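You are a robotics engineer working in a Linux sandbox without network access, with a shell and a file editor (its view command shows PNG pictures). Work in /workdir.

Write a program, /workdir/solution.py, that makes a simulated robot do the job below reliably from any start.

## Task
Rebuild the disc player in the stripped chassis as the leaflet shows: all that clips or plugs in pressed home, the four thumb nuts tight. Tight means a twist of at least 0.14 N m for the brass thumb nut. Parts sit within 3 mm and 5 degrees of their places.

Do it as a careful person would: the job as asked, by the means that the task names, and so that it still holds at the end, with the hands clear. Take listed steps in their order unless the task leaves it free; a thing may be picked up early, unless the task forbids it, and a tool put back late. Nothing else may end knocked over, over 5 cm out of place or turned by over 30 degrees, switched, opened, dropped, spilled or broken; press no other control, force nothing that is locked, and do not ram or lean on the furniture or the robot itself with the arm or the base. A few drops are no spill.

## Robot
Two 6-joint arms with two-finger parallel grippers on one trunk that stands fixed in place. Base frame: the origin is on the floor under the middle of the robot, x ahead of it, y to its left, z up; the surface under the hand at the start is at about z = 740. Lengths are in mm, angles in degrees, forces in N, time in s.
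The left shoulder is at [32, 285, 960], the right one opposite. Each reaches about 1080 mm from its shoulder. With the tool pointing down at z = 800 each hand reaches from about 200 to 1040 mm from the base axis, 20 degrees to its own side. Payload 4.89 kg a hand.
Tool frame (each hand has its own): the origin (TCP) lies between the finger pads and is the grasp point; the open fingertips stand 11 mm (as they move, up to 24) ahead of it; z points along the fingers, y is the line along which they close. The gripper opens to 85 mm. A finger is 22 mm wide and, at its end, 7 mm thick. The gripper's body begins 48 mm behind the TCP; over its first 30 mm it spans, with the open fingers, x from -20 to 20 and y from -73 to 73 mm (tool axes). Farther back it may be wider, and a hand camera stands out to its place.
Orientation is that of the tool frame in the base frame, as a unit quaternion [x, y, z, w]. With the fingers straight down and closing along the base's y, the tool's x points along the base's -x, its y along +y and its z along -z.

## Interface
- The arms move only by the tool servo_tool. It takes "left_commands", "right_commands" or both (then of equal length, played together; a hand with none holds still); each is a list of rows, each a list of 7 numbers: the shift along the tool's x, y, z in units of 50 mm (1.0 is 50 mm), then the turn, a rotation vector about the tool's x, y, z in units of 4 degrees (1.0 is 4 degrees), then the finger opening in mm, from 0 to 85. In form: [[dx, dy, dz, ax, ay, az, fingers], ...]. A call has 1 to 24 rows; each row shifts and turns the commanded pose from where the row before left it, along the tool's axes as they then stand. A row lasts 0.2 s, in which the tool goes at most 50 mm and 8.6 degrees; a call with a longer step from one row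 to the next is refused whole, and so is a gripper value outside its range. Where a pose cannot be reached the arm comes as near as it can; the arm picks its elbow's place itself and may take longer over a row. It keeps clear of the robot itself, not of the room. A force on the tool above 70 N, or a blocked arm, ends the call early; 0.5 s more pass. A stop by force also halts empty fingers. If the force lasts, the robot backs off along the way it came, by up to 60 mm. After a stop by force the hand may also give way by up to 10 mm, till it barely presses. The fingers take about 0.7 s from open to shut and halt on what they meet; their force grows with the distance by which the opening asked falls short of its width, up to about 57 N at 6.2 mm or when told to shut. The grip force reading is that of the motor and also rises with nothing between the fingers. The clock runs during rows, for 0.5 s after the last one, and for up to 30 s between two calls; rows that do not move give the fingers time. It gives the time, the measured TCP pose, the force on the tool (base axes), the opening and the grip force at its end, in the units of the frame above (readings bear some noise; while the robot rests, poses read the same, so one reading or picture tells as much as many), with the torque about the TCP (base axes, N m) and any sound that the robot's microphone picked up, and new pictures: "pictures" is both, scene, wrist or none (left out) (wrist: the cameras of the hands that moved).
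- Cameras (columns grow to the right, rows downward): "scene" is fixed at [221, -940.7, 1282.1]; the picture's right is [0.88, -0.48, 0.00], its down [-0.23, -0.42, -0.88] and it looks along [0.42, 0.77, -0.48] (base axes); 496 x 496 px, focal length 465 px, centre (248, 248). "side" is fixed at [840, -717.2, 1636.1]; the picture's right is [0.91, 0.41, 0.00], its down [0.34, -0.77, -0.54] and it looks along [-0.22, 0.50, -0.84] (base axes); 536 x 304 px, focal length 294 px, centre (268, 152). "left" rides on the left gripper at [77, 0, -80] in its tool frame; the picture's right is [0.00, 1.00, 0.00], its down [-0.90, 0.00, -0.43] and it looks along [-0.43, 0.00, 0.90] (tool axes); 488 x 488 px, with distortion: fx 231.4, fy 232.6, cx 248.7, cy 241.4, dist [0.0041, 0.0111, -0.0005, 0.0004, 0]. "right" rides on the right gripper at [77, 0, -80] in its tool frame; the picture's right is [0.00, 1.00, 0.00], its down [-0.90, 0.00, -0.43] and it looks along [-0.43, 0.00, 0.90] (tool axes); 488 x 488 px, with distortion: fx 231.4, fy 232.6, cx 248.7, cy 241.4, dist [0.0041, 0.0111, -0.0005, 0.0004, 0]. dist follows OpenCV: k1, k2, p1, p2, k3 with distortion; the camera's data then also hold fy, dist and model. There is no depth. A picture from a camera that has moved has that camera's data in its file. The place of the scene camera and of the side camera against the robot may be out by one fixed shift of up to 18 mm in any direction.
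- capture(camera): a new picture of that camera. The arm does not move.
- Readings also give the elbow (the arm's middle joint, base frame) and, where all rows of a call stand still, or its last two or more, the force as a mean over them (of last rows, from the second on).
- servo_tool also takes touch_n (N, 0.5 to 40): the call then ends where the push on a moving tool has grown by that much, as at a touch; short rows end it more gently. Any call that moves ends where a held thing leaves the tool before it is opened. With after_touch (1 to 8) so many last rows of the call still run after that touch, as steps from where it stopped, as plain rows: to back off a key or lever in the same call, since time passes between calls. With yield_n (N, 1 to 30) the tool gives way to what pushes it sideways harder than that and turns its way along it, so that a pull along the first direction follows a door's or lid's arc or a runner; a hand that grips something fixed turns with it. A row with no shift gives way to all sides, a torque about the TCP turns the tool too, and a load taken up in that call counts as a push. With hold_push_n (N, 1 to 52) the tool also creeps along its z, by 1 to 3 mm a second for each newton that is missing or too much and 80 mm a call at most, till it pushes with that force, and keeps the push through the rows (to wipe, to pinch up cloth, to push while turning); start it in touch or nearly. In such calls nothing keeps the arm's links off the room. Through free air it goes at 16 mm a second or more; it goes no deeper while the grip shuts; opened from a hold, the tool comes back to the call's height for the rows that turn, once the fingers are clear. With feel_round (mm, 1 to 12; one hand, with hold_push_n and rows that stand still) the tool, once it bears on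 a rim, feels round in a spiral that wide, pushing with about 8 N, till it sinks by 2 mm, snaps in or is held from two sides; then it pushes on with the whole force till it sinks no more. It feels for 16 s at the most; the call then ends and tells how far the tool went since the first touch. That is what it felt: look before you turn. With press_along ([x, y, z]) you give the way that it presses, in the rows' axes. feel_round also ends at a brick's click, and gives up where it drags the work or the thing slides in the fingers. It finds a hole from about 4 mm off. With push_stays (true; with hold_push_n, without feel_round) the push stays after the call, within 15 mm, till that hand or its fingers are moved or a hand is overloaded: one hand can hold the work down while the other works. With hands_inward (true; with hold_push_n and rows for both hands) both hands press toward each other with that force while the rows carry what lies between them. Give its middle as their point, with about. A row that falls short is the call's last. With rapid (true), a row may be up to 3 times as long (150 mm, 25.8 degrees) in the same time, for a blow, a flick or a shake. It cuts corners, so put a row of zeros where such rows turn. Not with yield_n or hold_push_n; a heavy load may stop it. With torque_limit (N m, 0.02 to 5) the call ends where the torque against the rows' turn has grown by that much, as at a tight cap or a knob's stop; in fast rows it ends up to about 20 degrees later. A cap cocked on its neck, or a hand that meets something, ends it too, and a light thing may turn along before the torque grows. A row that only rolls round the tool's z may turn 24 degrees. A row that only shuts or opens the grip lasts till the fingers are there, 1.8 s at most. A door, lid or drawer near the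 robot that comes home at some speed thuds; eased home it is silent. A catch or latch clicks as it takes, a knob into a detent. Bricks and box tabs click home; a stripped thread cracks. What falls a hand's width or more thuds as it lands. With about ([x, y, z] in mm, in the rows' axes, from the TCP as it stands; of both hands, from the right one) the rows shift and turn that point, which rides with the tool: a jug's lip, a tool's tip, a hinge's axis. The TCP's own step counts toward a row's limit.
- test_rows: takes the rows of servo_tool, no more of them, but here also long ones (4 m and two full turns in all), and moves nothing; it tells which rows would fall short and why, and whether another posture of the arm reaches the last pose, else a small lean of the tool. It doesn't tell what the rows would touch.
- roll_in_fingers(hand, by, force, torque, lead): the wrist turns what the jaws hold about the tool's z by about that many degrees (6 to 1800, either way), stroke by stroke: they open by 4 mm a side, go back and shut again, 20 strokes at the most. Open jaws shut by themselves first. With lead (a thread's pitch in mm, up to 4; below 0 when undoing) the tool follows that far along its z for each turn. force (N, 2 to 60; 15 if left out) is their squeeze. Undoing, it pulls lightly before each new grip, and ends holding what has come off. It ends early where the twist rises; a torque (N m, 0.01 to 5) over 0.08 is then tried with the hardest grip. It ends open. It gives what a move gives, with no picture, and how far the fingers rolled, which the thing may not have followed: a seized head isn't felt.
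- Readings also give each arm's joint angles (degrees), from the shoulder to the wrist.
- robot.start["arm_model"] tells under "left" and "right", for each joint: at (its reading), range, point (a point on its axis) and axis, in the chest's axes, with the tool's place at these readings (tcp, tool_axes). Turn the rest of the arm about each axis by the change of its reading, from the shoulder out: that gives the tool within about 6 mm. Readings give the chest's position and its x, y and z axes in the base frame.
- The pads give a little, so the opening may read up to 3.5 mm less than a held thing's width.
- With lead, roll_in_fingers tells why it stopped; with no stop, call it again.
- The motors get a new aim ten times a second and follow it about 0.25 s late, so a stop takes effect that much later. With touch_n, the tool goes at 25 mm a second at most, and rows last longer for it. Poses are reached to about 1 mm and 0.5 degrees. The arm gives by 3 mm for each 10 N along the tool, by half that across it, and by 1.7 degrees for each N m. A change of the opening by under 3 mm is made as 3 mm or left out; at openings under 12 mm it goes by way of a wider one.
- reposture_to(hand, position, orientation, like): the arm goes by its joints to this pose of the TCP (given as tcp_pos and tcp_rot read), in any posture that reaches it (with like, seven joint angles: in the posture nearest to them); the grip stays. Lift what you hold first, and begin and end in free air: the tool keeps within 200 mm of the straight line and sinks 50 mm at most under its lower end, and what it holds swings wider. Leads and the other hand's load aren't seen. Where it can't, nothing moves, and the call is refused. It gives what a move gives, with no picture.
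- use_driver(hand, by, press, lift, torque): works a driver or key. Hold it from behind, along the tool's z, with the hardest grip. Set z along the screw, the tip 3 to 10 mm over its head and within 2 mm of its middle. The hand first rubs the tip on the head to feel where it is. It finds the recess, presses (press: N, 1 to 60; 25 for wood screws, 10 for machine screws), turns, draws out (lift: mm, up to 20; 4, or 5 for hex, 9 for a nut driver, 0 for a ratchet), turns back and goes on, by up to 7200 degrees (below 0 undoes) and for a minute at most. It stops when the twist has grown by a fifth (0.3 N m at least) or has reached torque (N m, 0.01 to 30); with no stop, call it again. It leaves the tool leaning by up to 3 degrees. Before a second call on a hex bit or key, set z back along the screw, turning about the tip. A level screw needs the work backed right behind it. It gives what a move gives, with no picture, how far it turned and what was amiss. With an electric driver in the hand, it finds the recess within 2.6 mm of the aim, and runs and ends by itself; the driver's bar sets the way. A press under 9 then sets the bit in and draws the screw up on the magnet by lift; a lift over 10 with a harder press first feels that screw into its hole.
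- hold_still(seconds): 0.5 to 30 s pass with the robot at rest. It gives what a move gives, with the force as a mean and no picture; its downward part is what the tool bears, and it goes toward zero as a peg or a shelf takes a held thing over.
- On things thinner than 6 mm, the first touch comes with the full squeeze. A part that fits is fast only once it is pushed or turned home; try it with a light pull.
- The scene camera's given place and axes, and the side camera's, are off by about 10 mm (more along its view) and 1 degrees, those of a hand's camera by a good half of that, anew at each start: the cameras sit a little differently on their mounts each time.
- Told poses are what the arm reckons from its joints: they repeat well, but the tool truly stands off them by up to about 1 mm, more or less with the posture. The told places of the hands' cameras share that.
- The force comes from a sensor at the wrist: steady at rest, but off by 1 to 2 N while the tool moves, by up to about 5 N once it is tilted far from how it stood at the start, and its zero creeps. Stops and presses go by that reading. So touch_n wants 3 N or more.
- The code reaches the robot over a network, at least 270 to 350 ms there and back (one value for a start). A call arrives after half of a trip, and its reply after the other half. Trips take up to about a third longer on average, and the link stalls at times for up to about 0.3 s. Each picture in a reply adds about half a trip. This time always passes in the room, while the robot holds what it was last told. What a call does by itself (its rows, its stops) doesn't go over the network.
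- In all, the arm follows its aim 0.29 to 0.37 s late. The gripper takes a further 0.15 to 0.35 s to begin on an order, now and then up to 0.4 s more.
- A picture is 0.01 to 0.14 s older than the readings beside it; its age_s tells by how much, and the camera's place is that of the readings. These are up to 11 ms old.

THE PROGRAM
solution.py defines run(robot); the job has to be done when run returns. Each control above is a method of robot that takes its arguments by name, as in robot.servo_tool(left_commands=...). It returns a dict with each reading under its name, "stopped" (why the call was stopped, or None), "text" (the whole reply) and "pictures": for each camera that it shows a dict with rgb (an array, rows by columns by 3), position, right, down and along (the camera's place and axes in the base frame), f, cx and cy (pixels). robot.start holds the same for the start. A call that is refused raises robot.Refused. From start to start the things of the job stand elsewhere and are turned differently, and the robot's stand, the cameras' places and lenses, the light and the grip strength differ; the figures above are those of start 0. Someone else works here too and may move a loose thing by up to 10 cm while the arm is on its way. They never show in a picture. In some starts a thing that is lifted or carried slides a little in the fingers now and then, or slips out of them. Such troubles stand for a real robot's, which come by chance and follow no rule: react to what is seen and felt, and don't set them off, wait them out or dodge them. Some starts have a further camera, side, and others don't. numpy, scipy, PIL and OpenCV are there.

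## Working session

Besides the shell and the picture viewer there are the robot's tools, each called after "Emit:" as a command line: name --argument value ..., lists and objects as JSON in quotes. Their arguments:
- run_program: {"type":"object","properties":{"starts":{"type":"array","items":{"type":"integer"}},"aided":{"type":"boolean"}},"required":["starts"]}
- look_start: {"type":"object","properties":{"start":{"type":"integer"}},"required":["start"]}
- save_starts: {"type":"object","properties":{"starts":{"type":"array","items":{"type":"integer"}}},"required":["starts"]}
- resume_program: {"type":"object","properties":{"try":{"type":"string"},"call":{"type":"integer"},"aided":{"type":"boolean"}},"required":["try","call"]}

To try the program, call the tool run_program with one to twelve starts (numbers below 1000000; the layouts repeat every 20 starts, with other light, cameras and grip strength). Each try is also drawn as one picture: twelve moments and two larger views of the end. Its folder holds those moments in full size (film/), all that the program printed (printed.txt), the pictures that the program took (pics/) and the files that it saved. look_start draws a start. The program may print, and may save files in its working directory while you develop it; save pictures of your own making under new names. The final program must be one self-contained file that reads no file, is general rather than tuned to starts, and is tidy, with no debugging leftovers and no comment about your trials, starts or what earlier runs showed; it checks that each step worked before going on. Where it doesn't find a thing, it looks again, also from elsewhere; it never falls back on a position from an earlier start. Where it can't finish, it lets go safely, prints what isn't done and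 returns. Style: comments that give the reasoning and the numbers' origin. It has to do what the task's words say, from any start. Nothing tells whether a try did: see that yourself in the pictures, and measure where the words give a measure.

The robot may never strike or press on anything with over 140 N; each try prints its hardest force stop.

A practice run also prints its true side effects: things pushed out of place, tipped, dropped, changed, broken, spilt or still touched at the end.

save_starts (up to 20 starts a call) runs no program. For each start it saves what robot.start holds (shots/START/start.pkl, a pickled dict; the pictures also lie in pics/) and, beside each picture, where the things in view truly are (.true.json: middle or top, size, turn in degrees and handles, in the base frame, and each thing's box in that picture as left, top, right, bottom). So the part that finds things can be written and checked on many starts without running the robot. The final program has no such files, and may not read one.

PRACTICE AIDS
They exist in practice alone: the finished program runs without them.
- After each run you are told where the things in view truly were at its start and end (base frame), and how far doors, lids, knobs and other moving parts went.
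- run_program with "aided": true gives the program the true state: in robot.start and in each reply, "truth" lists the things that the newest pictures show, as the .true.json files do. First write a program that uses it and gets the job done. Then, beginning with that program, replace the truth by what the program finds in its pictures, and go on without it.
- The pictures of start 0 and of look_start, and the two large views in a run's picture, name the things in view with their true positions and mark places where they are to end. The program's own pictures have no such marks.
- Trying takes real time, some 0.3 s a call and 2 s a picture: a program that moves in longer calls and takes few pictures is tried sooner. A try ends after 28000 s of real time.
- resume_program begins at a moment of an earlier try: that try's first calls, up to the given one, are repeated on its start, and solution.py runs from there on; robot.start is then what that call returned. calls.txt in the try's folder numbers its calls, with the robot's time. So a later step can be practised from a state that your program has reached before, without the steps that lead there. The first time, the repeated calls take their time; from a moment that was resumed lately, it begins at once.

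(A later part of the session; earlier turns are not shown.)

```bash
cd /workdir && cat src/h_handling.py
```

```text
# ---------------------------------------------------------------------------------------------
# Taking parts up and putting them down
# ---------------------------------------------------------------------------------------------

STEEPEST = -np.cos(np.radians(62))  # the tool leans no farther from straight down
ACROSS = 240  # farther over the robot's middle, an arm would meet the other one


@dataclass(eq=False)
class Goal:
    place: np.ndarray
    cost: float
    kind: str  # "seat", "holder", "mat", "hand" or "shove"

    def admits(self, grip):
        suits = {"seat": grip.seats, "hand": abs(grip.tool[1, 3]) > 14}  # room for a second hand
        return suits.get(self.kind, True) and (self.place @ grip.tool)[2, 2] < STEEPEST


@dataclass(eq=False)
class Plan:
    cost: float
    part: Part
    arm: Arm
    grip: Grip
    start: np.ndarray  # the part's pose, as the twin or spin that the grip is meant for
    opening: float  # of the fingers as they come down
    goal: Goal
    hold: object = None  # the part's pose in the tool, while it is held
    onward: object = None  # the other hand's plan, if the part is to be handed over

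    @property
    def tool(self):
        """The tool's pose as it takes the part."""
        return self.start @ self.grip.tool


def cheapest(plans):
    return min(filter(None, plans), key=lambda plan: plan.cost, default=None)


def back(tool, distance):
    return tool @ shift(0, 0, -distance)


class Handling(Looking):
    def strain(self, arm, tool):
        """A cost for the arm's posture: a turned wrist, a stretched elbow, a reach across."""
        joints = arm.joints(tool)
        if joints is None or arm.joints(back(tool, 45)) is None or arm.sign * tool[1, 3] < -ACROSS:
            return np.inf
        across_middle = -arm.sign * apply(inverse(self.room.frame), tool[:3, 3])[1]
        return ((joints[5] / 130) ** 2 + (max(0, 45 - joints[2]) / 25) ** 2
                + max(0, across_middle - 60) / 60 + (angle(tool[:3, 2], -Z) / 50) ** 2)

    def clears_ground(self, tool, opening):
        """The fingertips may brush the ground, but must miss the mat's edge."""
        return gap(moved(tool, 1.7 * Z), opening, [(GROUND, self.room.frame)], 1) >= 1

    def room_to_open(self, arm, tool, width, things, slacks=(6, 4, 2.5, 1.5)):
        """The best opening for fingers that come to or leave this pose, and a cost for how
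        tight it is there; each slack is a gap between a pad and the part."""
        best = np.inf, None
        if (not all(self.room.reaches(arm, back(tool, distance)) for distance in (30, 0))
                or gap(tool, width, things[1:], 0) < -1):
            return best
        for slack in slacks:
            opening = min(width + 2 * slack, 85)
            least = 4 if self.clears_ground(tool, opening) else 0
            for distance in (0, 12, 30):
                if least > 0:
                    least = gap(back(tool, distance), opening, things[1:], least)
            if least > 0:
                best = min(best, (2 / (least + 0.5) + 2 / slack - 0.7, opening))
            if least >= 4:
                break
        return best

    def ways(self, part, goals, shunned, shallower, arms):
        """Every arm, grip and start with which a part might be taken to the goals if nothing were
        in the way, as (least cost in all, cost of taking, arm, grip, start, goals with costs)."""
        starts = part.kind.spun(part.place, 7.5 if shallower else 15, self.room.frame[:3, 0])
        for grip in part.kind.grips:
            grip = replace(grip, tool=back(grip.tool, shallower))
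            wanted = [goal for goal in goals if goal.admits(grip)]
            if not wanted or shallower > grip.spare:
                continue
            takes = [(start, tool) for start, tool in zip(starts, starts @ grip.tool)
                     if tool[2, 2] < STEEPEST
                     and all(self.clears_ground(tool, grip.width + more) for more in (0, 3))]
            for arm in arms if takes else ():
                ends = sorted(((goal.cost + self.strain(arm, goal.place @ grip.tool), goal)
                               for goal in wanted), key=first)
                for start, tool in takes:
                    failures = sum(apart(tool, each)[1] < 20 for each in shunned)
                    cost = self.strain(arm, tool) + grip.cost + 2 * failures
                    yield cost + ends[0][0], cost, arm, grip, start, ends

    def plan(self, part, goals, shunned=(), shallower=0, arms=()):
        """The cheapest way to take a part up and let it go at one of the goals, or None.
        Tool poses like the shunned ones have failed before, and cost more."""
        things, best, least = self.room.things(but=[part]), None, np.inf

        @functools.cache
        def leaving(arm, grip, goal):
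            tool = moved(goal.place @ grip.tool, grip.short * Z)
            return self.room_to_open(arm, tool, grip.width, things, (2,))[0]

        ways = self.ways(part, goals, shunned, shallower, arms or self.arms.values())
        for bound, cost, arm, grip, start, ends in sorted(ways, key=first):
            if bound >= least:
                break
            tight, opening = self.room_to_open(arm, start @ grip.tool, grip.width, things)
            for end, goal in ends:
                if cost + tight + end >= least:
                    break
                total = cost + tight + end + leaving(arm, grip, goal)
                if total < least:
                    best, least = Plan(total, part, arm, grip, start, opening, goal), total
        return best

    def resting_places(self, part, rank=0):
        """Goals for a part that cannot go from where it lies to its seat: upright, which for
        the tuner is in its holder, or failing that any way up on a free piece of the mat."""
        kind, goals = part.kind, []
        if kind.solid is TUNER:
            holder = self.room.frame @ HOLDER_OF[TUNER]
            goals += [Goal(place, 0, "holder") for place in (holder, holder @ HALF_TURN)]
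        for side, (k, (rest, _)) in itertools.product(self.arms, enumerate(kind.rests)):
            if k or kind.solid not in HOLDER_OF:  # what has a holder cannot stand by itself
                lying = rest @ pose(-kind.solid.centre)
                lying = moved(lying, -Z * kind.solid.bottom(lying))
                spot = pose(self.room.free_spot(side, [part], rank))
                goals += [Goal(spot @ turn(Z, yaw) @ each, 6 if k else 0, "mat")
                          for yaw in range(0, 360, 30)
                          for each in (kind.spun(lying, 90) if k else [lying])]
        return goals

    def plan_handover(self, part, seats, shunned):
        """For a flat part that has fallen over: a plan to lift it by its edges and hold it out,
        so that the other hand can take it by its faces. Each hand then leans by 45 degrees to
        its own side. None if there is no such plan."""
        plans = []
        for side, giver in self.arms.items() if part.kind.solid in (DISPLAY, PANEL) else ():
            between = self.room.frame @ shift(-60, 0, 150) @ turn(X, side * 45)
            places = [between @ turn(Z, yaw) @ pose(-part.kind.solid.centre) for yaw in (-90, 90)]
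            plan = self.plan(part, [Goal(each, 0, "hand") for each in places], shunned, 0, [giver])
            if plan:
                tool = plan.goal.place @ plan.grip.tool
                with part.supposed_at(plan.goal.place), self.room.hand_at(tool, plan.grip.width):
                    plan.onward = self.plan(part, seats, arms=[self.arms[-side]])
                plans.append(plan.onward and plan)
        return cheapest(plans)

    def touches(self, part, heading, things):
        """The arms and tool poses with which the shut fingers can shift a part along a heading:
        from behind it, or if it rolls, from on top."""
        solid, lying, tools = part.kind.solid, part.place, []
        x, y, _ = apply(lying, solid.centre)
        heights = apply(lying, solid.creases(1)[0])[:, 2] + fingertip(0)
        if part.kind.spin is not None and abs(lying[2, :3] @ part.kind.spin) < 0.5:
            tools += [shift(x, y, heights.max()) @ turn(Z, yaw) @ DOWN @ shift(aside, 0, 0)
                      for aside in (0, -7, 7) for yaw in range(0, 360, 15)]
        for yaw in range(0, 360, 30):
            tools.append(shift(x, y, heights.min() + 2.5) @ turn(Z, yaw) @ DOWN)
            while gap(tools[-1], 0, [(solid, lying)], 3) < 3:
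                tools[-1] = moved(tools[-1], -3 * heading)
        return ((arm, tool) for tool, arm in itertools.product(tools, self.arms.values())
                if self.strain(arm, tool) < 4 and self.room.free(arm, tool, 0, things, 1.5))

    def plan_shove(self, part):
        """For a part that no grip suits: a plan to shove it with the shut fingers to where it can
        be gripped, or at least has more room. None if there is none."""
        solid, lying, things = part.kind.solid, part.place, self.room.things(but=[part])

        def room(way, things, limit):
            lifted = solid, moved(lying, way + 2 * Z)  # or the ground under it would count
            return min(clearance(lifted, thing, limit) for thing in things)

        def follows(arm, tool, ways):
            return all(self.room.free(arm, moved(tool, way), 0, things, 1) for way in ways)

        plans, far_fetched = [], 100
        for length, degrees in itertools.product((30, 70, 120), range(0, 360, 30)):
            if not degrees and any(plan.cost < far_fetched for plan in plans):
                break
            heading = turn(Z, degrees)[:3, 0]
            ways = np.outer(np.linspace(6, length, length // 10), heading)
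            if min(room(way, things, 0) for way in ways) < room(0, things, 0) - 0.3:
                continue
            touches = self.touches(part, heading, things)
            arm, tool = next((each for each in touches if follows(*each, ways)), (None, None))
            goal = Goal(moved(lying, ways[-1]), 0, "shove")
            with part.supposed_at(goal.place):
                onward = arm and self.plan(part, [goal])
            gain = room(ways[-1], things[1:], 40) - room(0, things[1:], 40)
            if onward or (arm and gain > 3):
                cost = onward.cost if onward else 2 * far_fetched - gain
                plans.append(Plan(cost, part, arm, Grip(inverse(lying) @ tool), lying, 0, goal))
        return cheapest(plans)

    def shove(self, plan):
        """Fingers that land on the part roll it along under 4 N; beside it, they just push."""
        arm, way = plan.arm, (plan.goal.place - plan.start)[:3, 3] * (1, 1, 0)
        on_top = gap(plan.tool, 0, [(plan.part.kind.solid, plan.start)], 3) < 2.9
        self.travel(arm, moved(plan.tool, 12 * Z), 0)
        arm.lower(15 if on_top else 12, 3)
        arm.move([moved(arm.aim, way)], stride=2, **{"hold_push_n" if on_top else "touch_n": 4})
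        arm.move([moved(arm.aim, 25 * Z)], stride=5)
        plan.part.place = None
        self.look_round([plan.part], plan.start[:3, 3] + way / 2)

    def close_views(self, plan, aslant=(-60, 0, -55)):
        """Two views of a grip's place, taken with the hand turned as for the grip: the arm's own
        errors are then the same in the pictures as in the grip. They are taken from far enough
        for the fingers to close in there."""
        arm, views = plan.arm, []
        for offsets in ([aslant, (0, 55, -50), (0, -55, -50), (-30, 0, -70), (0, 0, -80)],
                        [(0, 0, -30), (0, 0, -40), (0, 0, -60)]):
            for jaw, offset in itertools.product((85, 45), offsets):
                tool = plan.tool @ pose(offset)
                if (self.can_go(arm, tool, jaw, 5)
                        and self.room.sweeps_clear(tool, jaw, plan.opening)):
                    self.travel(arm, tool, jaw, look=True)
                    views.append(arm.view())
                    break
        if not views:
            raise Trouble("there is no place to look from")
        return views

    def close_look(self, plan):
        """Measures the part's pose from near by. Tells whether the plan still suits it."""
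        part, kind, solid = plan.part, plan.part.kind, plan.part.kind.solid
        things = self.room.things(but=[part])
        others, views, guesses = things[1:], [], kind.mistakes(part.place)
        if solid is PANEL:  # from over its middle, neither its face nor its ends show
            views = self.overview(plan.arm, part.place)
            guesses = [by_its_buttons(part.place, views, others)]
        views += self.close_views(plan)
        score, worth, place = measure(solid, guesses, views, others)
        # The last view must show it by itself: it may have been moved since the first.
        if score < 0.3 or fit(solid, place, views[-1:], play(solid, place) / 10, others, 4)[1] < 0.17:
            self.room.note_miss(part)
            raise Lost("it is not where it was")
        if solid is NUT:
            place = by_its_hole(place, views)
        # Two views give a small part's height and lean less well than the surface under it does.
        # Laid flat, a fit loses up to 0.07 of its worth; over 0.12 if the part really leans.
        flat = kind.settled(place, self.room.frame[2, 3])
        if flat is not None:
            freedom = play(solid, flat) * (0.67, 0.67, 0.1, 0.015, 0.015, 1)
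            flat, flat_worth = fit(solid, flat, views, freedom, others, 6)
            place = flat if flat_worth > worth - 0.09 else place
        distance, degrees = kind.apart(place, part.place)
        part.place, plan.start = place, kind.nearest(place, plan.start)
        if distance > 1:
            _, plan.opening = self.room_to_open(plan.arm, plan.tool, plan.grip.width, things)
        return distance < 4 and degrees < 10 and plan.opening is not None

    def grasp(self, plan):
        """Comes down on the part and shuts the fingers. Returns the part's pose in the tool."""
        arm, grip, tool = plan.arm, plan.grip, plan.tool
        arm.move([back(tool, -(inverse(tool) @ arm.aim)[2, 3])], plan.opening, rest=2)
        if not arm.move([tool], stride=5, touch_n=6) and apart(arm.tool, tool)[0] > 2.5:
            raise Lost("the fingers met something")
        arm.settle(tool, (1.2, 1.2, 0.7))
        hold = inverse(arm.tool) @ plan.start
        arm.move([], 0, rest=3)
        # The pads give by up to 3.5 mm, and a damper by 3 mm more.
        if not max(grip.width - 6.5, 1.5) < arm.opening < grip.width + 1.5:
            arm.move([], plan.opening, rest=1)
            raise Lost("the fingers did not close on it")
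        return shift(0, -(hold @ grip.tool)[1, 3], 0) @ hold  # the pads have centred it

    def take(self, plan):
        """Grasps the part and lifts it. None weighs over 3 N."""
        arm, unloaded = plan.arm, plan.arm.force[2]
        hold = self.grasp(plan)
        lifted = arm.move([moved(arm.aim, 20 * Z)], stride=5, touch_n=25)
        if not lifted or unloaded - arm.force[2] > 7:
            arm.move([plan.tool], stride=3, touch_n=25)
            arm.move([], plan.opening, rest=1)
            raise Lost("it does not come free")
        plan.hold = hold

    def take_over(self, plan):
        """Shuts the second hand on a part that the first holds out. A part that lay on its face
        may have been taken end for end; this is the first look at that side."""
        part, kind, onward = plan.part, plan.part.kind, plan.onward
        far_side = np.sign(onward.tool[:3, 1] @ plan.arm.tool[:3, 2])
        views = self.close_views(onward, (0, 80 * far_side, -50))
        place = measure(kind.solid, kind.mistakes(part.place), views, self.room.still_hands)[2]
        if apart(place, part.place)[1] > 90:
            plan.start, plan.hold = (each @ inverse(part.place) @ place
                                     for each in (plan.start, plan.hold))
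            raise Trouble("it is held out the wrong way round")
        onward.start = place
        onward.hold = self.grasp(onward)

    def hand_over(self, plan):
        """Passes the held part to the other hand. The plan then goes on as that hand's."""
        giver, onward = plan.arm, plan.onward
        self.bring_over(plan, plan.goal.place, 0)
        plan.part.place = onward.start = giver.tool @ plan.hold
        try:
            with self.room.hand_at(giver.tool, giver.opening):
                self.take_over(plan)
            self.let_go(plan)
            vars(plan).update(vars(onward), start=self.room.frame @ HOLDER_OF[plan.part.kind.solid])
        finally:
            plan.part.place, empty = None, self.arms[-plan.arm.sign]
            with self.room.hand_at(plan.arm.tool, plan.arm.opening):
                empty.move([back(empty.aim, 50)], stride=15)
                self.park(empty)
            self.active = plan.arm

    def see_held(self, plan, view):
        """Corrects the held part's pose in the tool by a picture. It may sit as it was gripped,
        have sagged and turned between the pads, have slid any way between them or, if held by
        a boss, have rolled. One view tells little, so a wider guess has to fit clearly better."""
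        solid, place, tries = plan.part.kind.solid, view.tool @ plan.hold, []
        pinch = inverse(plan.hold) @ shift(0, 0, fingertip(plan.arm.opening) - 5)
        sag = leeway(pinch, (0.15, 0.15, 0.15), (0.1, 3, 0.5))
        sag[:3, 2] = 3 * place[2, :3]
        guesses = [(leeway(pinch, (0.15, 0.15, 0.15), (0.1, 0.3, 0.5)), 6, 0), (sag, 24, 0.05),
                   (leeway(pinch, (2, 0.2, 3), (0.2, 5, 0.7)), 28, 0.11)]
        if solid in (BRIDGE, DRIVE, DECODER):
            guesses.append((leeway(pinch, (1, 0.2, 2), (0.5, 1, 3)), 28, 0.08))
        for freedom, reach, doubt in guesses:
            found, worth = fit(solid, place, [view], freedom, (), reach)
            before, after = (len(view.edges(solid, each, (), 1)) + 1 for each in (place, found))
            worth *= min(after / before, 1) ** 0.5  # turning faint edges out of sight is no merit
            # A squeezed damper fits no guess well, so the bar is lower where the first fits badly.
            if not doubt or worth > min(0.33, 2 * tries[0][0] + 0.1):
                tries.append((worth - doubt, found))
        plan.hold = inverse(view.tool) @ max(tries, key=first)[1]

    def bring_over(self, plan, place, height):
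        """Carries the part to a height over a pose. Returns a view from there."""
        self.travel(plan.arm, moved(place, height * Z) @ inverse(plan.hold),
                    load=(plan.part.kind.solid, plan.hold), but=[plan.part], look=True)
        view = plan.arm.view()
        self.see_held(plan, view)
        return view

    def put_down(self, plan, place, short):
        """Sets the part down at a pose; the fingers may meet the ground short of it."""
        arm = plan.arm
        self.bring_over(plan, place, short + 30)
        arm.move([moved(place, (short + 12) * Z) @ inverse(plan.hold)], stride=5, touch_n=6)
        arm.lower(18, 4)
        plan.part.place = place
        self.let_go(plan)

    def let_go(self, plan):
        plan.arm.move([], plan.grip.width + 4.5, rest=2)
        plan.hold = None
        plan.arm.move([back(plan.arm.aim, 30)], stride=10, look=True)
```

```bash
cd /workdir && cat src/a_geometry.py src/b_models.py
```

```text
import contextlib
import functools
import itertools
import re
from dataclasses import dataclass, replace

import cv2
import numpy as np
from scipy.linalg import eigh
from scipy.spatial.transform import Rotation

# ---------------------------------------------------------------------------------------------
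# Poses: 4 x 4 matrices, lengths in mm, angles in degrees
# ---------------------------------------------------------------------------------------------

X, Y, Z = np.eye(3)
LEVEL = np.eye(4)


def first(items):
    return items[0]


def second(items):
    return items[1]


def pose(position=(0, 0, 0), rotation=None):
    matrix = np.eye(4)
    matrix[:3, 3] = position
    if rotation is not None:
        matrix[:3, :3] = rotation
    return matrix


def shift(x, y, z):
    return pose((x, y, z))


def turn(axis, degrees):
    return pose(rotation=cv2.Rodrigues(np.asarray(axis, float) * np.radians(degrees))[0])


def inverse(matrix):
    return pose(-matrix[:3, :3].T @ matrix[:3, 3], matrix[:3, :3].T)


def apply(matrix, points):
    return np.asarray(points, float) @ matrix[:3, :3].T + matrix[:3, 3]


def twist(step):
    """The pose of a small step: three shifts, then a rotation vector in degrees."""
    return pose(step[:3], cv2.Rodrigues(np.radians(np.asarray(step[3:], float)))[0])


def step_of(matrix):
    """The reverse of twist()."""
    return np.r_[matrix[:3, 3], Rotation.from_matrix(matrix[:3, :3]).as_rotvec(degrees=True)]


def adjoint(frame):
    """Turns a small step along a frame's axes into the same step along its parent's."""
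    rotation = frame[:3, :3]
    lever = np.radians(np.cross(frame[:3, 3], rotation.T).T)
    return np.block([[rotation, lever], [np.zeros((3, 3)), rotation]])


def moved(matrix, offset):
    """The pose shifted along the base axes."""
    return pose(offset) @ matrix


def apart(a, b):
    """Distance and angle between two poses."""
    step = step_of(inverse(a) @ b)
    return np.linalg.norm(step[:3]), np.linalg.norm(step[3:])


def unit(vectors):
    return vectors / np.maximum(np.linalg.norm(vectors, axis=-1, keepdims=True), 1e-9)


def swing(start, end):
    """The least rotation that takes one direction to another."""
    axis = np.cross(start, end)
    if np.linalg.norm(axis) < 1e-9 and start @ end < 0:
        axis = np.cross(start, X if abs(start[0]) < 0.9 else Y)
        return turn(unit(axis), 180)
    return turn(unit(axis), np.degrees(np.arctan2(np.linalg.norm(axis), start @ end)))


def angle(a, b):
    """Between two unit vectors."""
    return np.degrees(np.arccos(np.clip(a @ b, -1, 1)))


# ---------------------------------------------------------------------------------------------
# Solids: unions of boxes and cylinders, for seeing and for keeping clear
# ---------------------------------------------------------------------------------------------

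def box(material, x, y, z):
    return [(material, -1, *np.sort([x, y, z]).T)]


def rod(material, centre, diameter, span, axis=2):
    """A cylinder along an axis; centre holds its other two coordinates."""
    low = np.insert(np.array(centre, float) - diameter / 2, axis, min(span))
    high = np.insert(np.array(centre, float) + diameter / 2, axis, max(span))
    return [(material, axis, low, high)]


def disc(material, centre, diameter, z):
    """A hole or a printed disc in a face that looks up: only its outline matters."""
    return rod(material, centre, diameter, (z - 0.5, z + 0.1 / diameter))


def mirrored(pieces, axis=1):
    flip = np.where(np.arange(3) == axis, -1, 1)
    return pieces + [(material, along, np.minimum(low * flip, high * flip),
                      np.maximum(low * flip, high * flip))
                     for material, along, low, high in pieces]


def across(width):
    return -width / 2, width / 2


class Solid:
    """Made of pieces (material, axis, low corner, high corner); a box's axis is -1."""

    def __init__(self, pieces):
        self.material = np.array([piece[0] for piece in pieces])
        self.axis, self.low, self.high = (np.array([piece[k] for piece in pieces])
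                                          for k in (1, 2, 3))
        self.middle, self.half = (self.low + self.high) / 2, (self.high - self.low) / 2
        self.round = (self.axis[:, None] >= 0) & (self.axis[:, None] != np.arange(3))
        self.radius = (self.half * self.round).max(1)
        self.centre = (self.low.min(0) + self.high.max(0)) / 2
        self.size = self.high.max(0) - self.low.min(0)
        self.extent = np.linalg.norm(self.size) / 2
        self.cache = {}

    def cast(self, origin, rays):
        """Where rays first meet the solid: distance (inf for a miss), piece, and face (the
        axis of its normal, or 3 for a round side)."""
        rays = np.where(np.abs(rays) < 1e-9, 1e-9, rays)
        offset = np.atleast_2d(origin)[:, None] - self.middle
        mid, width = -offset / rays[:, None], self.half / np.abs(rays[:, None])
        a = np.maximum((rays * rays) @ self.round.T, 1e-12)
        b = (rays[:, None] * offset * self.round).sum(2)
        root = b * b - a * ((offset * offset * self.round).sum(2) - self.radius ** 2)
        chord = np.sqrt(np.maximum(root, 0))
        is_box = self.axis < 0
        enter = np.dstack([mid - width, np.where(is_box, -np.inf, (-b - chord) / a)])
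        leave = np.minimum((mid + width).min(2), np.where(is_box, np.inf, (chord - b) / a))
        depth = enter.max(2)
        depth = np.where((depth < leave) & (depth > 0), depth, np.inf)
        piece, each = depth.argmin(1), np.arange(len(rays))
        return depth[each, piece], piece, enter[each, piece].argmax(1)

    def distance(self, points, pieces=slice(None)):
        """Signed distance of points from the solid, or from some of its pieces."""
        offset, curved = np.abs(points[:, None] - self.middle[pieces]), self.round[pieces]
        radial = np.sqrt((offset * offset * curved).sum(2)) - self.radius[pieces]
        out = np.dstack([np.where(curved, -1e3, offset - self.half[pieces]),
                         np.where(self.axis[pieces] < 0, -1e3, radial)])
        return (np.linalg.norm(np.maximum(out, 0), axis=2) + np.minimum(out.max(2), 0)).min(1)

    def least_distance(self, points, limit):
        """The least of these distances, if under limit; what lies far apart is sifted out first."""
        reach = max(limit, 0)
        points = points[(np.abs(points - self.centre) < self.size / 2 + reach).all(1)]
        if len(points):
            near = ((self.low < points.max(0) + reach) & (self.high > points.min(0) - reach)).all(1)
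            if near.any():
                return min(limit, self.distance(points, near).min())
        return limit

    def creases(self, spacing):
        """Points along every box edge and cylinder rim, with their tangents."""
        if spacing not in self.cache:
            points, tangents = [], []
            for middle, half, along, radius in zip(self.middle, self.half, self.axis, self.radius):
                for k in range(3) if along < 0 else [along]:
                    w, u, v = np.roll(np.eye(3), -k, axis=0)
                    if along < 0:
                        line = spread(half[k], spacing)[:, None] * w
                        for a, b in itertools.product((-1, 1), repeat=2):
                            points.append(middle + half * (a * u + b * v) + line)
                            tangents.append(np.tile(w, (len(line), 1)))
                    else:
                        count = max(8, int(2 * np.pi * radius / spacing))
                        phase = np.linspace(0, 2 * np.pi, count, endpoint=False)[:, None]
                        for end in (-1, 1):
                            points.append(middle + end * half * w
                                          + radius * (np.cos(phase) * u + np.sin(phase) * v))
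                            tangents.append(np.cos(phase) * v - np.sin(phase) * u)
            self.cache[spacing] = np.vstack(points), np.vstack(tangents)
        return self.cache[spacing]

    def bottom(self, place):
        """The height of the lowest point, with the solid at this pose."""
        return apply(place, self.creases(1)[0])[:, 2].min()

    def outline(self, eye, spacing):
        """Points on the edges that show from an eye, with their tangents: creases, and the two
        lines along which each cylinder's side turns away."""
        points, tangents = ([each] for each in self.creases(spacing))
        for i in np.flatnonzero(self.axis >= 0):
            w = np.eye(3)[self.axis[i]]
            toward = (eye - self.middle[i]) * self.round[i]
            sine = self.radius[i] / max(np.linalg.norm(toward), 1e-9)
            line = spread(self.half[i] @ w, spacing)[:, None] * w
            for side in (-1, 1) if sine < 1 else ():
                out = unit(toward * sine + side * np.cross(w, toward) * np.sqrt(1 - sine ** 2))
                points.append(self.middle[i] + self.radius[i] * out + line)
                tangents.append(np.tile(w, (len(line), 1)))
        points, tangents = np.vstack(points), np.vstack(tangents)
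        # Two rays pass the edge by a hair: it shows if one of them ends there, and if they
        # end on different faces, depths or materials.
        depth, aside = np.linalg.norm(points - eye, axis=1), np.cross(unit(points - eye), tangents)
        (d1, piece1, face1), (d2, piece2, face2) = (
            self.cast(eye, unit(points + side * 0.004 * unit(aside) - eye)) for side in (-1, 1))
        d1, d2 = np.minimum(d1, 1e4), np.minimum(d2, 1e4)
        keep = (np.abs(np.minimum(d1, d2) - depth) < 0.5) & (np.linalg.norm(aside, axis=1) > 0.25)
        keep &= ((np.abs(d1 - d2) > 0.7) | (face1 != face2)
                 | (self.material[piece1] != self.material[piece2]))
        return points[keep], tangents[keep]


def spread(half, spacing):
    """Even steps from -half to half, short of the ends; none on a line under 2 mm."""
    count = max(1, round(2 * half / spacing)) if half >= 1 else 0
    return half * (2 * (np.arange(count) + 0.5) / max(count, 1) - 1)


def first_hit(things, origin, rays):
    """Distance along each unit ray to the nearest of the things, given as (solid, pose)."""
    nearest = np.full(len(rays), np.inf)
    for solid, place in things:
        start, local = apply(inverse(place), origin), rays @ place[:3, :3]
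        near = np.linalg.norm(np.cross(solid.centre - start, local), axis=1) < solid.extent
        if near.any():
            nearest[near] = np.minimum(nearest[near], solid.cast(start, local[near])[0])
    return nearest


def clearance(a, b, limit):
    """The gap between two things given as (solid, pose), exact up to limit.

    The nearest points of two such solids lie on a crease of one of them."""
    if (np.linalg.norm(apply(a[1], a[0].centre) - apply(b[1], b[0].centre))
            > a[0].extent + b[0].extent + limit):
        return limit
    for (one, here), (other, there) in ((a, b), (b, a)):
        if one.extent < 400:  # the furniture's long creases would only cost time
            limit = other.least_distance(apply(inverse(there) @ here, one.creases(3)[0]), limit)
    return limit
# ---------------------------------------------------------------------------------------------
# The hand, the workplace and the parts. Sizes that the task does not give were measured in
# the hand cameras' pictures, to about 0.3 mm.
# ---------------------------------------------------------------------------------------------

def fingertip(opening):
    """How far the fingertips stand ahead of the TCP: 11 mm when open, and more as their
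    57.5 mm links swing in."""
    return np.sqrt(57.5 ** 2 - (opening / 2 - 5.7) ** 2) - 33


def pads(opening):
    """The finger pads, true enough to measure by: rubber on a pale core, with round corners."""
    face, tip, pieces = opening / 2, fingertip(opening), []
    for material, span in (("rubber", (face, face + 1.3)), ("core", (face + 1.3, face + 6.5))):
        pieces += (box(material, (-11, 11), span, (tip - 37.5, tip - 4.5))
                   + box(material, (-6.5, 6.5), span, (tip - 37.5, tip))
                   + mirrored(rod(material, (6.5, tip - 4.5), 9, span, axis=1), axis=0))
    return Solid(mirrored(pieces))


@functools.cache
def hand(opening):
    """The room that the hand takes up, in the tool frame; opening in whole millimetres."""
    face, tip = opening / 2, fingertip(opening)
    finger = (box("", (-11, 11), (face, face + 7), (tip - 38, tip))
              + box("", (-8, 8), (face + 7, face + 13), (tip - 40, tip - 4))
              + box("", (-15, 15), (face, face + 31), (tip - 60, tip - 39))
              + box("", (-20, 20), (0, face + 31), (-70, -47))
              + box("", (-20, 20), (0, 60 + opening / 6), (-105, min(tip - 75, -55))))
    return Solid(mirrored(finger) + rod("", (0, 0), 78, (-200, -84))
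                 + box("", (-58, -30), (-20, 20), (-127, -76))  # connector
                 + box("", (30, 70), (-7, 7), (-127, -97))  # the camera's stalk
                 + box("", (63, 100), (-15, 15), (-118, -76)))  # the camera


# The player's frame: origin on the mat under the middle of the chassis, x toward the rear
# wall, y toward the mains board. Each part's own frame lies as the part does in the player.
BENCH, MAT_THICKNESS, FLOOR = 740, 8, 15
DECKS = FLOOR, 24.5, 34  # where a dropped part may lie in the chassis: floor, boards, drive
MAT = np.array([[-115, -440], [205, 440]])
STUDS = [(64, 64), (64, -48), (-48, 64), (-48, -48)]
POSTS = [*itertools.product((-46, 50), (-91, -165)), *itertools.product((-50, 52), (111, 165))]


def peg(centre, diameter, base, shoulder, top):
    """A post with a snap peg on it."""
    return (rod("white", centre, diameter, (base, shoulder))
            + rod("white", centre, 3.5, (shoulder, top)))


CHASSIS = Solid(
    box("steel", (-100, 100), across(361), (11.5, FLOOR))
    + mirrored(box("steel", (-100, 100), (178.1, 180.5), (FLOOR, 59))
               + box("steel", (-100, -96.7), (169, 178.1), (FLOOR, 45.3))  # the panel's ribs
               + box("steel", (-85.6, -82), (169, 178.1), (FLOOR, 45.3)))
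    + box("steel", (97.6, 100), (-180.5, 122.5), (FLOOR, 59))  # the rear wall and its notch
    + box("steel", (97.6, 100), (122.5, 153.7), (FLOOR, 28.8))
    + box("steel", (97.6, 100), (153.7, 180.5), (FLOOR, 59))
    + sum((peg(centre, 8, FLOOR, 22.5, 29) for centre in POSTS), [])
    + sum((rod("metal", centre, 5, (FLOOR, 44)) for centre in STUDS), [])
    + sum((box("black", x, y, (FLOOR, 35.4)) for x in ((-74.5, -71.25), (-68.75, -65.5))
           for y in ((-73, -62), (-170, -159))), []))  # the display's guides

# The workplace is furnished round the chassis: mat, bench, wall, shelf, the foam holders that
# the parts come in, and the leaflet on its stand, which is an A3 sheet that leans back.
GROUND = Solid(box("mat", *MAT.T, (-MAT_THICKNESS, 0))
               + box("wood", (-385, 420), (-900, 550), (-60, -MAT_THICKNESS)))
FURNITURE = Solid(box("", (415, 600), (-900, 900), (-60, 900))
                  + box("", (-1100, -96), (622, 900), (-60, 900)))
SHEET = Solid(box("paper", (0, 0.3), across(420), (0, 297)))
LEAFLET = Solid(box("paper", (-1, 12), across(422), (-6, 300))
                + box("paper", (12, 150), across(422), (-6, 200)))
LEAFLET_PLACE = shift(220, 0, -3) @ turn(Y, 30)
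HOLDERS = Solid(
    box("pink", (67, 104), (-316, -308), (0, 8))  # for the tuner
    + sum((box("pink", x, y, (0, 20)) for x in ((144, 152), (154, 162))  # the display
           for y in ((-420, -410), (-334, -324))), [])
    + sum((box("pink", x, y, (0, 12)) for x in ((143.7, 151.7), (162.3, 170.3))  # the panel
           for y in ((-100, -80), (160, 180))), [])
    + sum((box("pink", x, y, (0, top))  # and the fuse
           for x, top in (((172, 176.5), 13), ((176.5, 183.5), 8), ((183.5, 188), 13))
           for y in ((275.5, 280.5), (299.5, 304.5))), []))


def eyelets(xs, y):
    return mirrored(sum((disc("pad", (x, y), 8.8, 1.6) + disc("hole", (x, y), 4.5, 1.6)
                         for x in xs), []))


DECODER = Solid(
    box("green", across(130), across(88), (0, 1.6)) + eyelets((-58, 38), 37)
    + rod("navy", (0, 0), 20, (1.6, 27.6)) + disc("metal", (0, 0), 15.3, 27.6)  # capacitor
    + box("black", (-50, -26), (-11, 15), (1.6, 4.6))  # chip
    + peg((-38, 24), 7, 1.6, 4.4, 11.3) + peg((-38, -20), 7, 1.6, 4.4, 11.3)
    + box("black", (-12, 24.7), (-34.9, -27.1), (1.6, 9.3))  # the tuner's socket
    + box("black", (50.3, 63.3), (-28, 36), (1.6, 15.7)))  # jacks
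MAINS = Solid(
    box("brown", across(130), across(68), (0, 1.6)) + eyelets((-58, 44), 27)
    + box("yellow", (-9.8, 17.6), across(25.6), (1.6, 27))  # transformer
    + box("black", (-1, 9), across(26.2), (1.6, 27.3))
    + rod("black", (47, 0), 19.5, (1.6, 21.6)) + disc("metal", (47, 0), 15, 21.6)  # capacitor
    + mirrored(box("metal", (-44.7, -35.3), (10.4, 17.2), (1.6, 13.7))))  # fuse clips
SWITCH = Solid(
    mirrored(box("black", (1.7, 5.25), across(37.8), (0, 27.8)), axis=0)  # flanges
    + box("black", across(10.5), across(30), (0, 27.8))
    + box("black", (-19.6, -5.25), across(23.6), (0, 23.6))
    + box("red", (5.25, 7.4), across(15.8), (8, 21)))  # rocker
FUSE = Solid(rod("white", (0, 0), 5.6, (-10, 10), axis=1)
             + mirrored(rod("metal", (0, 0), 5.9, (10, 16), axis=1)))
TUNER = Solid(
    box("metal", across(42), across(11.6), (0, 26.6))
    + sum((box("metal", x, across(2), (-6.6, 0)) for x in ((-15, 3), (8.5, 15.5))), [])  # tongues
    + rod("brass", (0, 18), 7.7, (21, 30), axis=0))  # aerial socket
COOLER = Solid(
    box("metal", across(28), across(54), (0, 2.8)) + mirrored(disc("hole", (0, 22), 4.5, 2.8))
    + sum((box("metal", across(28), np.add(across(1.5), 4.75 * k), (2.8, 21))  # fins
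           for k in range(-3, 4)), []))
DAMPER = Solid(rod("blue", (0, 0), 15.6, (0.2, 11.8)) + rod("hole", (0, 0), 4.8, (0.18, 11.82)))
DRIVE = Solid(
    box("black", across(136), across(136), (0, 7))
    + mirrored(mirrored(disc("hole", (56, 56), 6, 7)), axis=0)
    + rod("black", (0, 0), 23.7, (7, 17)) + rod("black", (0, 0), 28.3, (17, 21))  # motor, turntable
    + rod("brass", (0, 0), 12, (21, 23)) + rod("white", (-34, 30), 27, (7, 8.2))  # hub, gear
    + box("metal", (26, 52), across(26), (7, 14))  # laser
    + box("metal", (-68, -64), across(75.4), (7, 14.7))  # bar
    + mirrored(rod("black", (0, 62), 9.8, (7, 23.5)) + rod("black", (0, 62), 3.5, (23.5, 31))))
NUT = Solid(rod("brass", (0, 0), 19.2, (3.5, 12.7))  # wheel
            + rod("brass", (0, 0), 11.5, (0, 3.5))  # boss
            + rod("hole", (0, 0), 5, (-0.02, 12.72)))
BRIDGE = Solid(
    box("black", across(23.6), across(138), (0, 4)) + mirrored(disc("hole", (0, 62), 4.6, 4))
    + mirrored(box("black", (9.6, 11.8), across(107.5), (4, 8)), axis=0)  # ribs
    + rod("black", (0, 0), 31.8, (4, 14))  # boss
    + disc("white", (0, 0), 21.7, 14) + disc("black", (0, 0), 5.8, 14))
DISPLAY = Solid(box("blue", across(1.6), across(100), (0, 36))
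                + box("glass", (-8.6, -0.8), across(71.6), (12, 32.3)))
BUTTONS = [(y, 24.3) for y in (93, 106, 119, 146)]
PANEL = Solid(
    box("black", across(10), across(355), (0, 46))
    + box("slot", (-5.02, -4.5), (-53.6, 69.6), (24.4, 35.6))  # for the disc
    + box("slot", (-5.02, -4.5), (-157, -75), (15.3, 37))  # for the display
    + sum((rod("button", centre, 10.5, (-5.02, -4.5), axis=0) for centre in BUTTONS), []))
HOLDER_OF = {TUNER: shift(85.5, -312, 8), DISPLAY: shift(153, -372, 0), PANEL: shift(157, 40, 0)}
```

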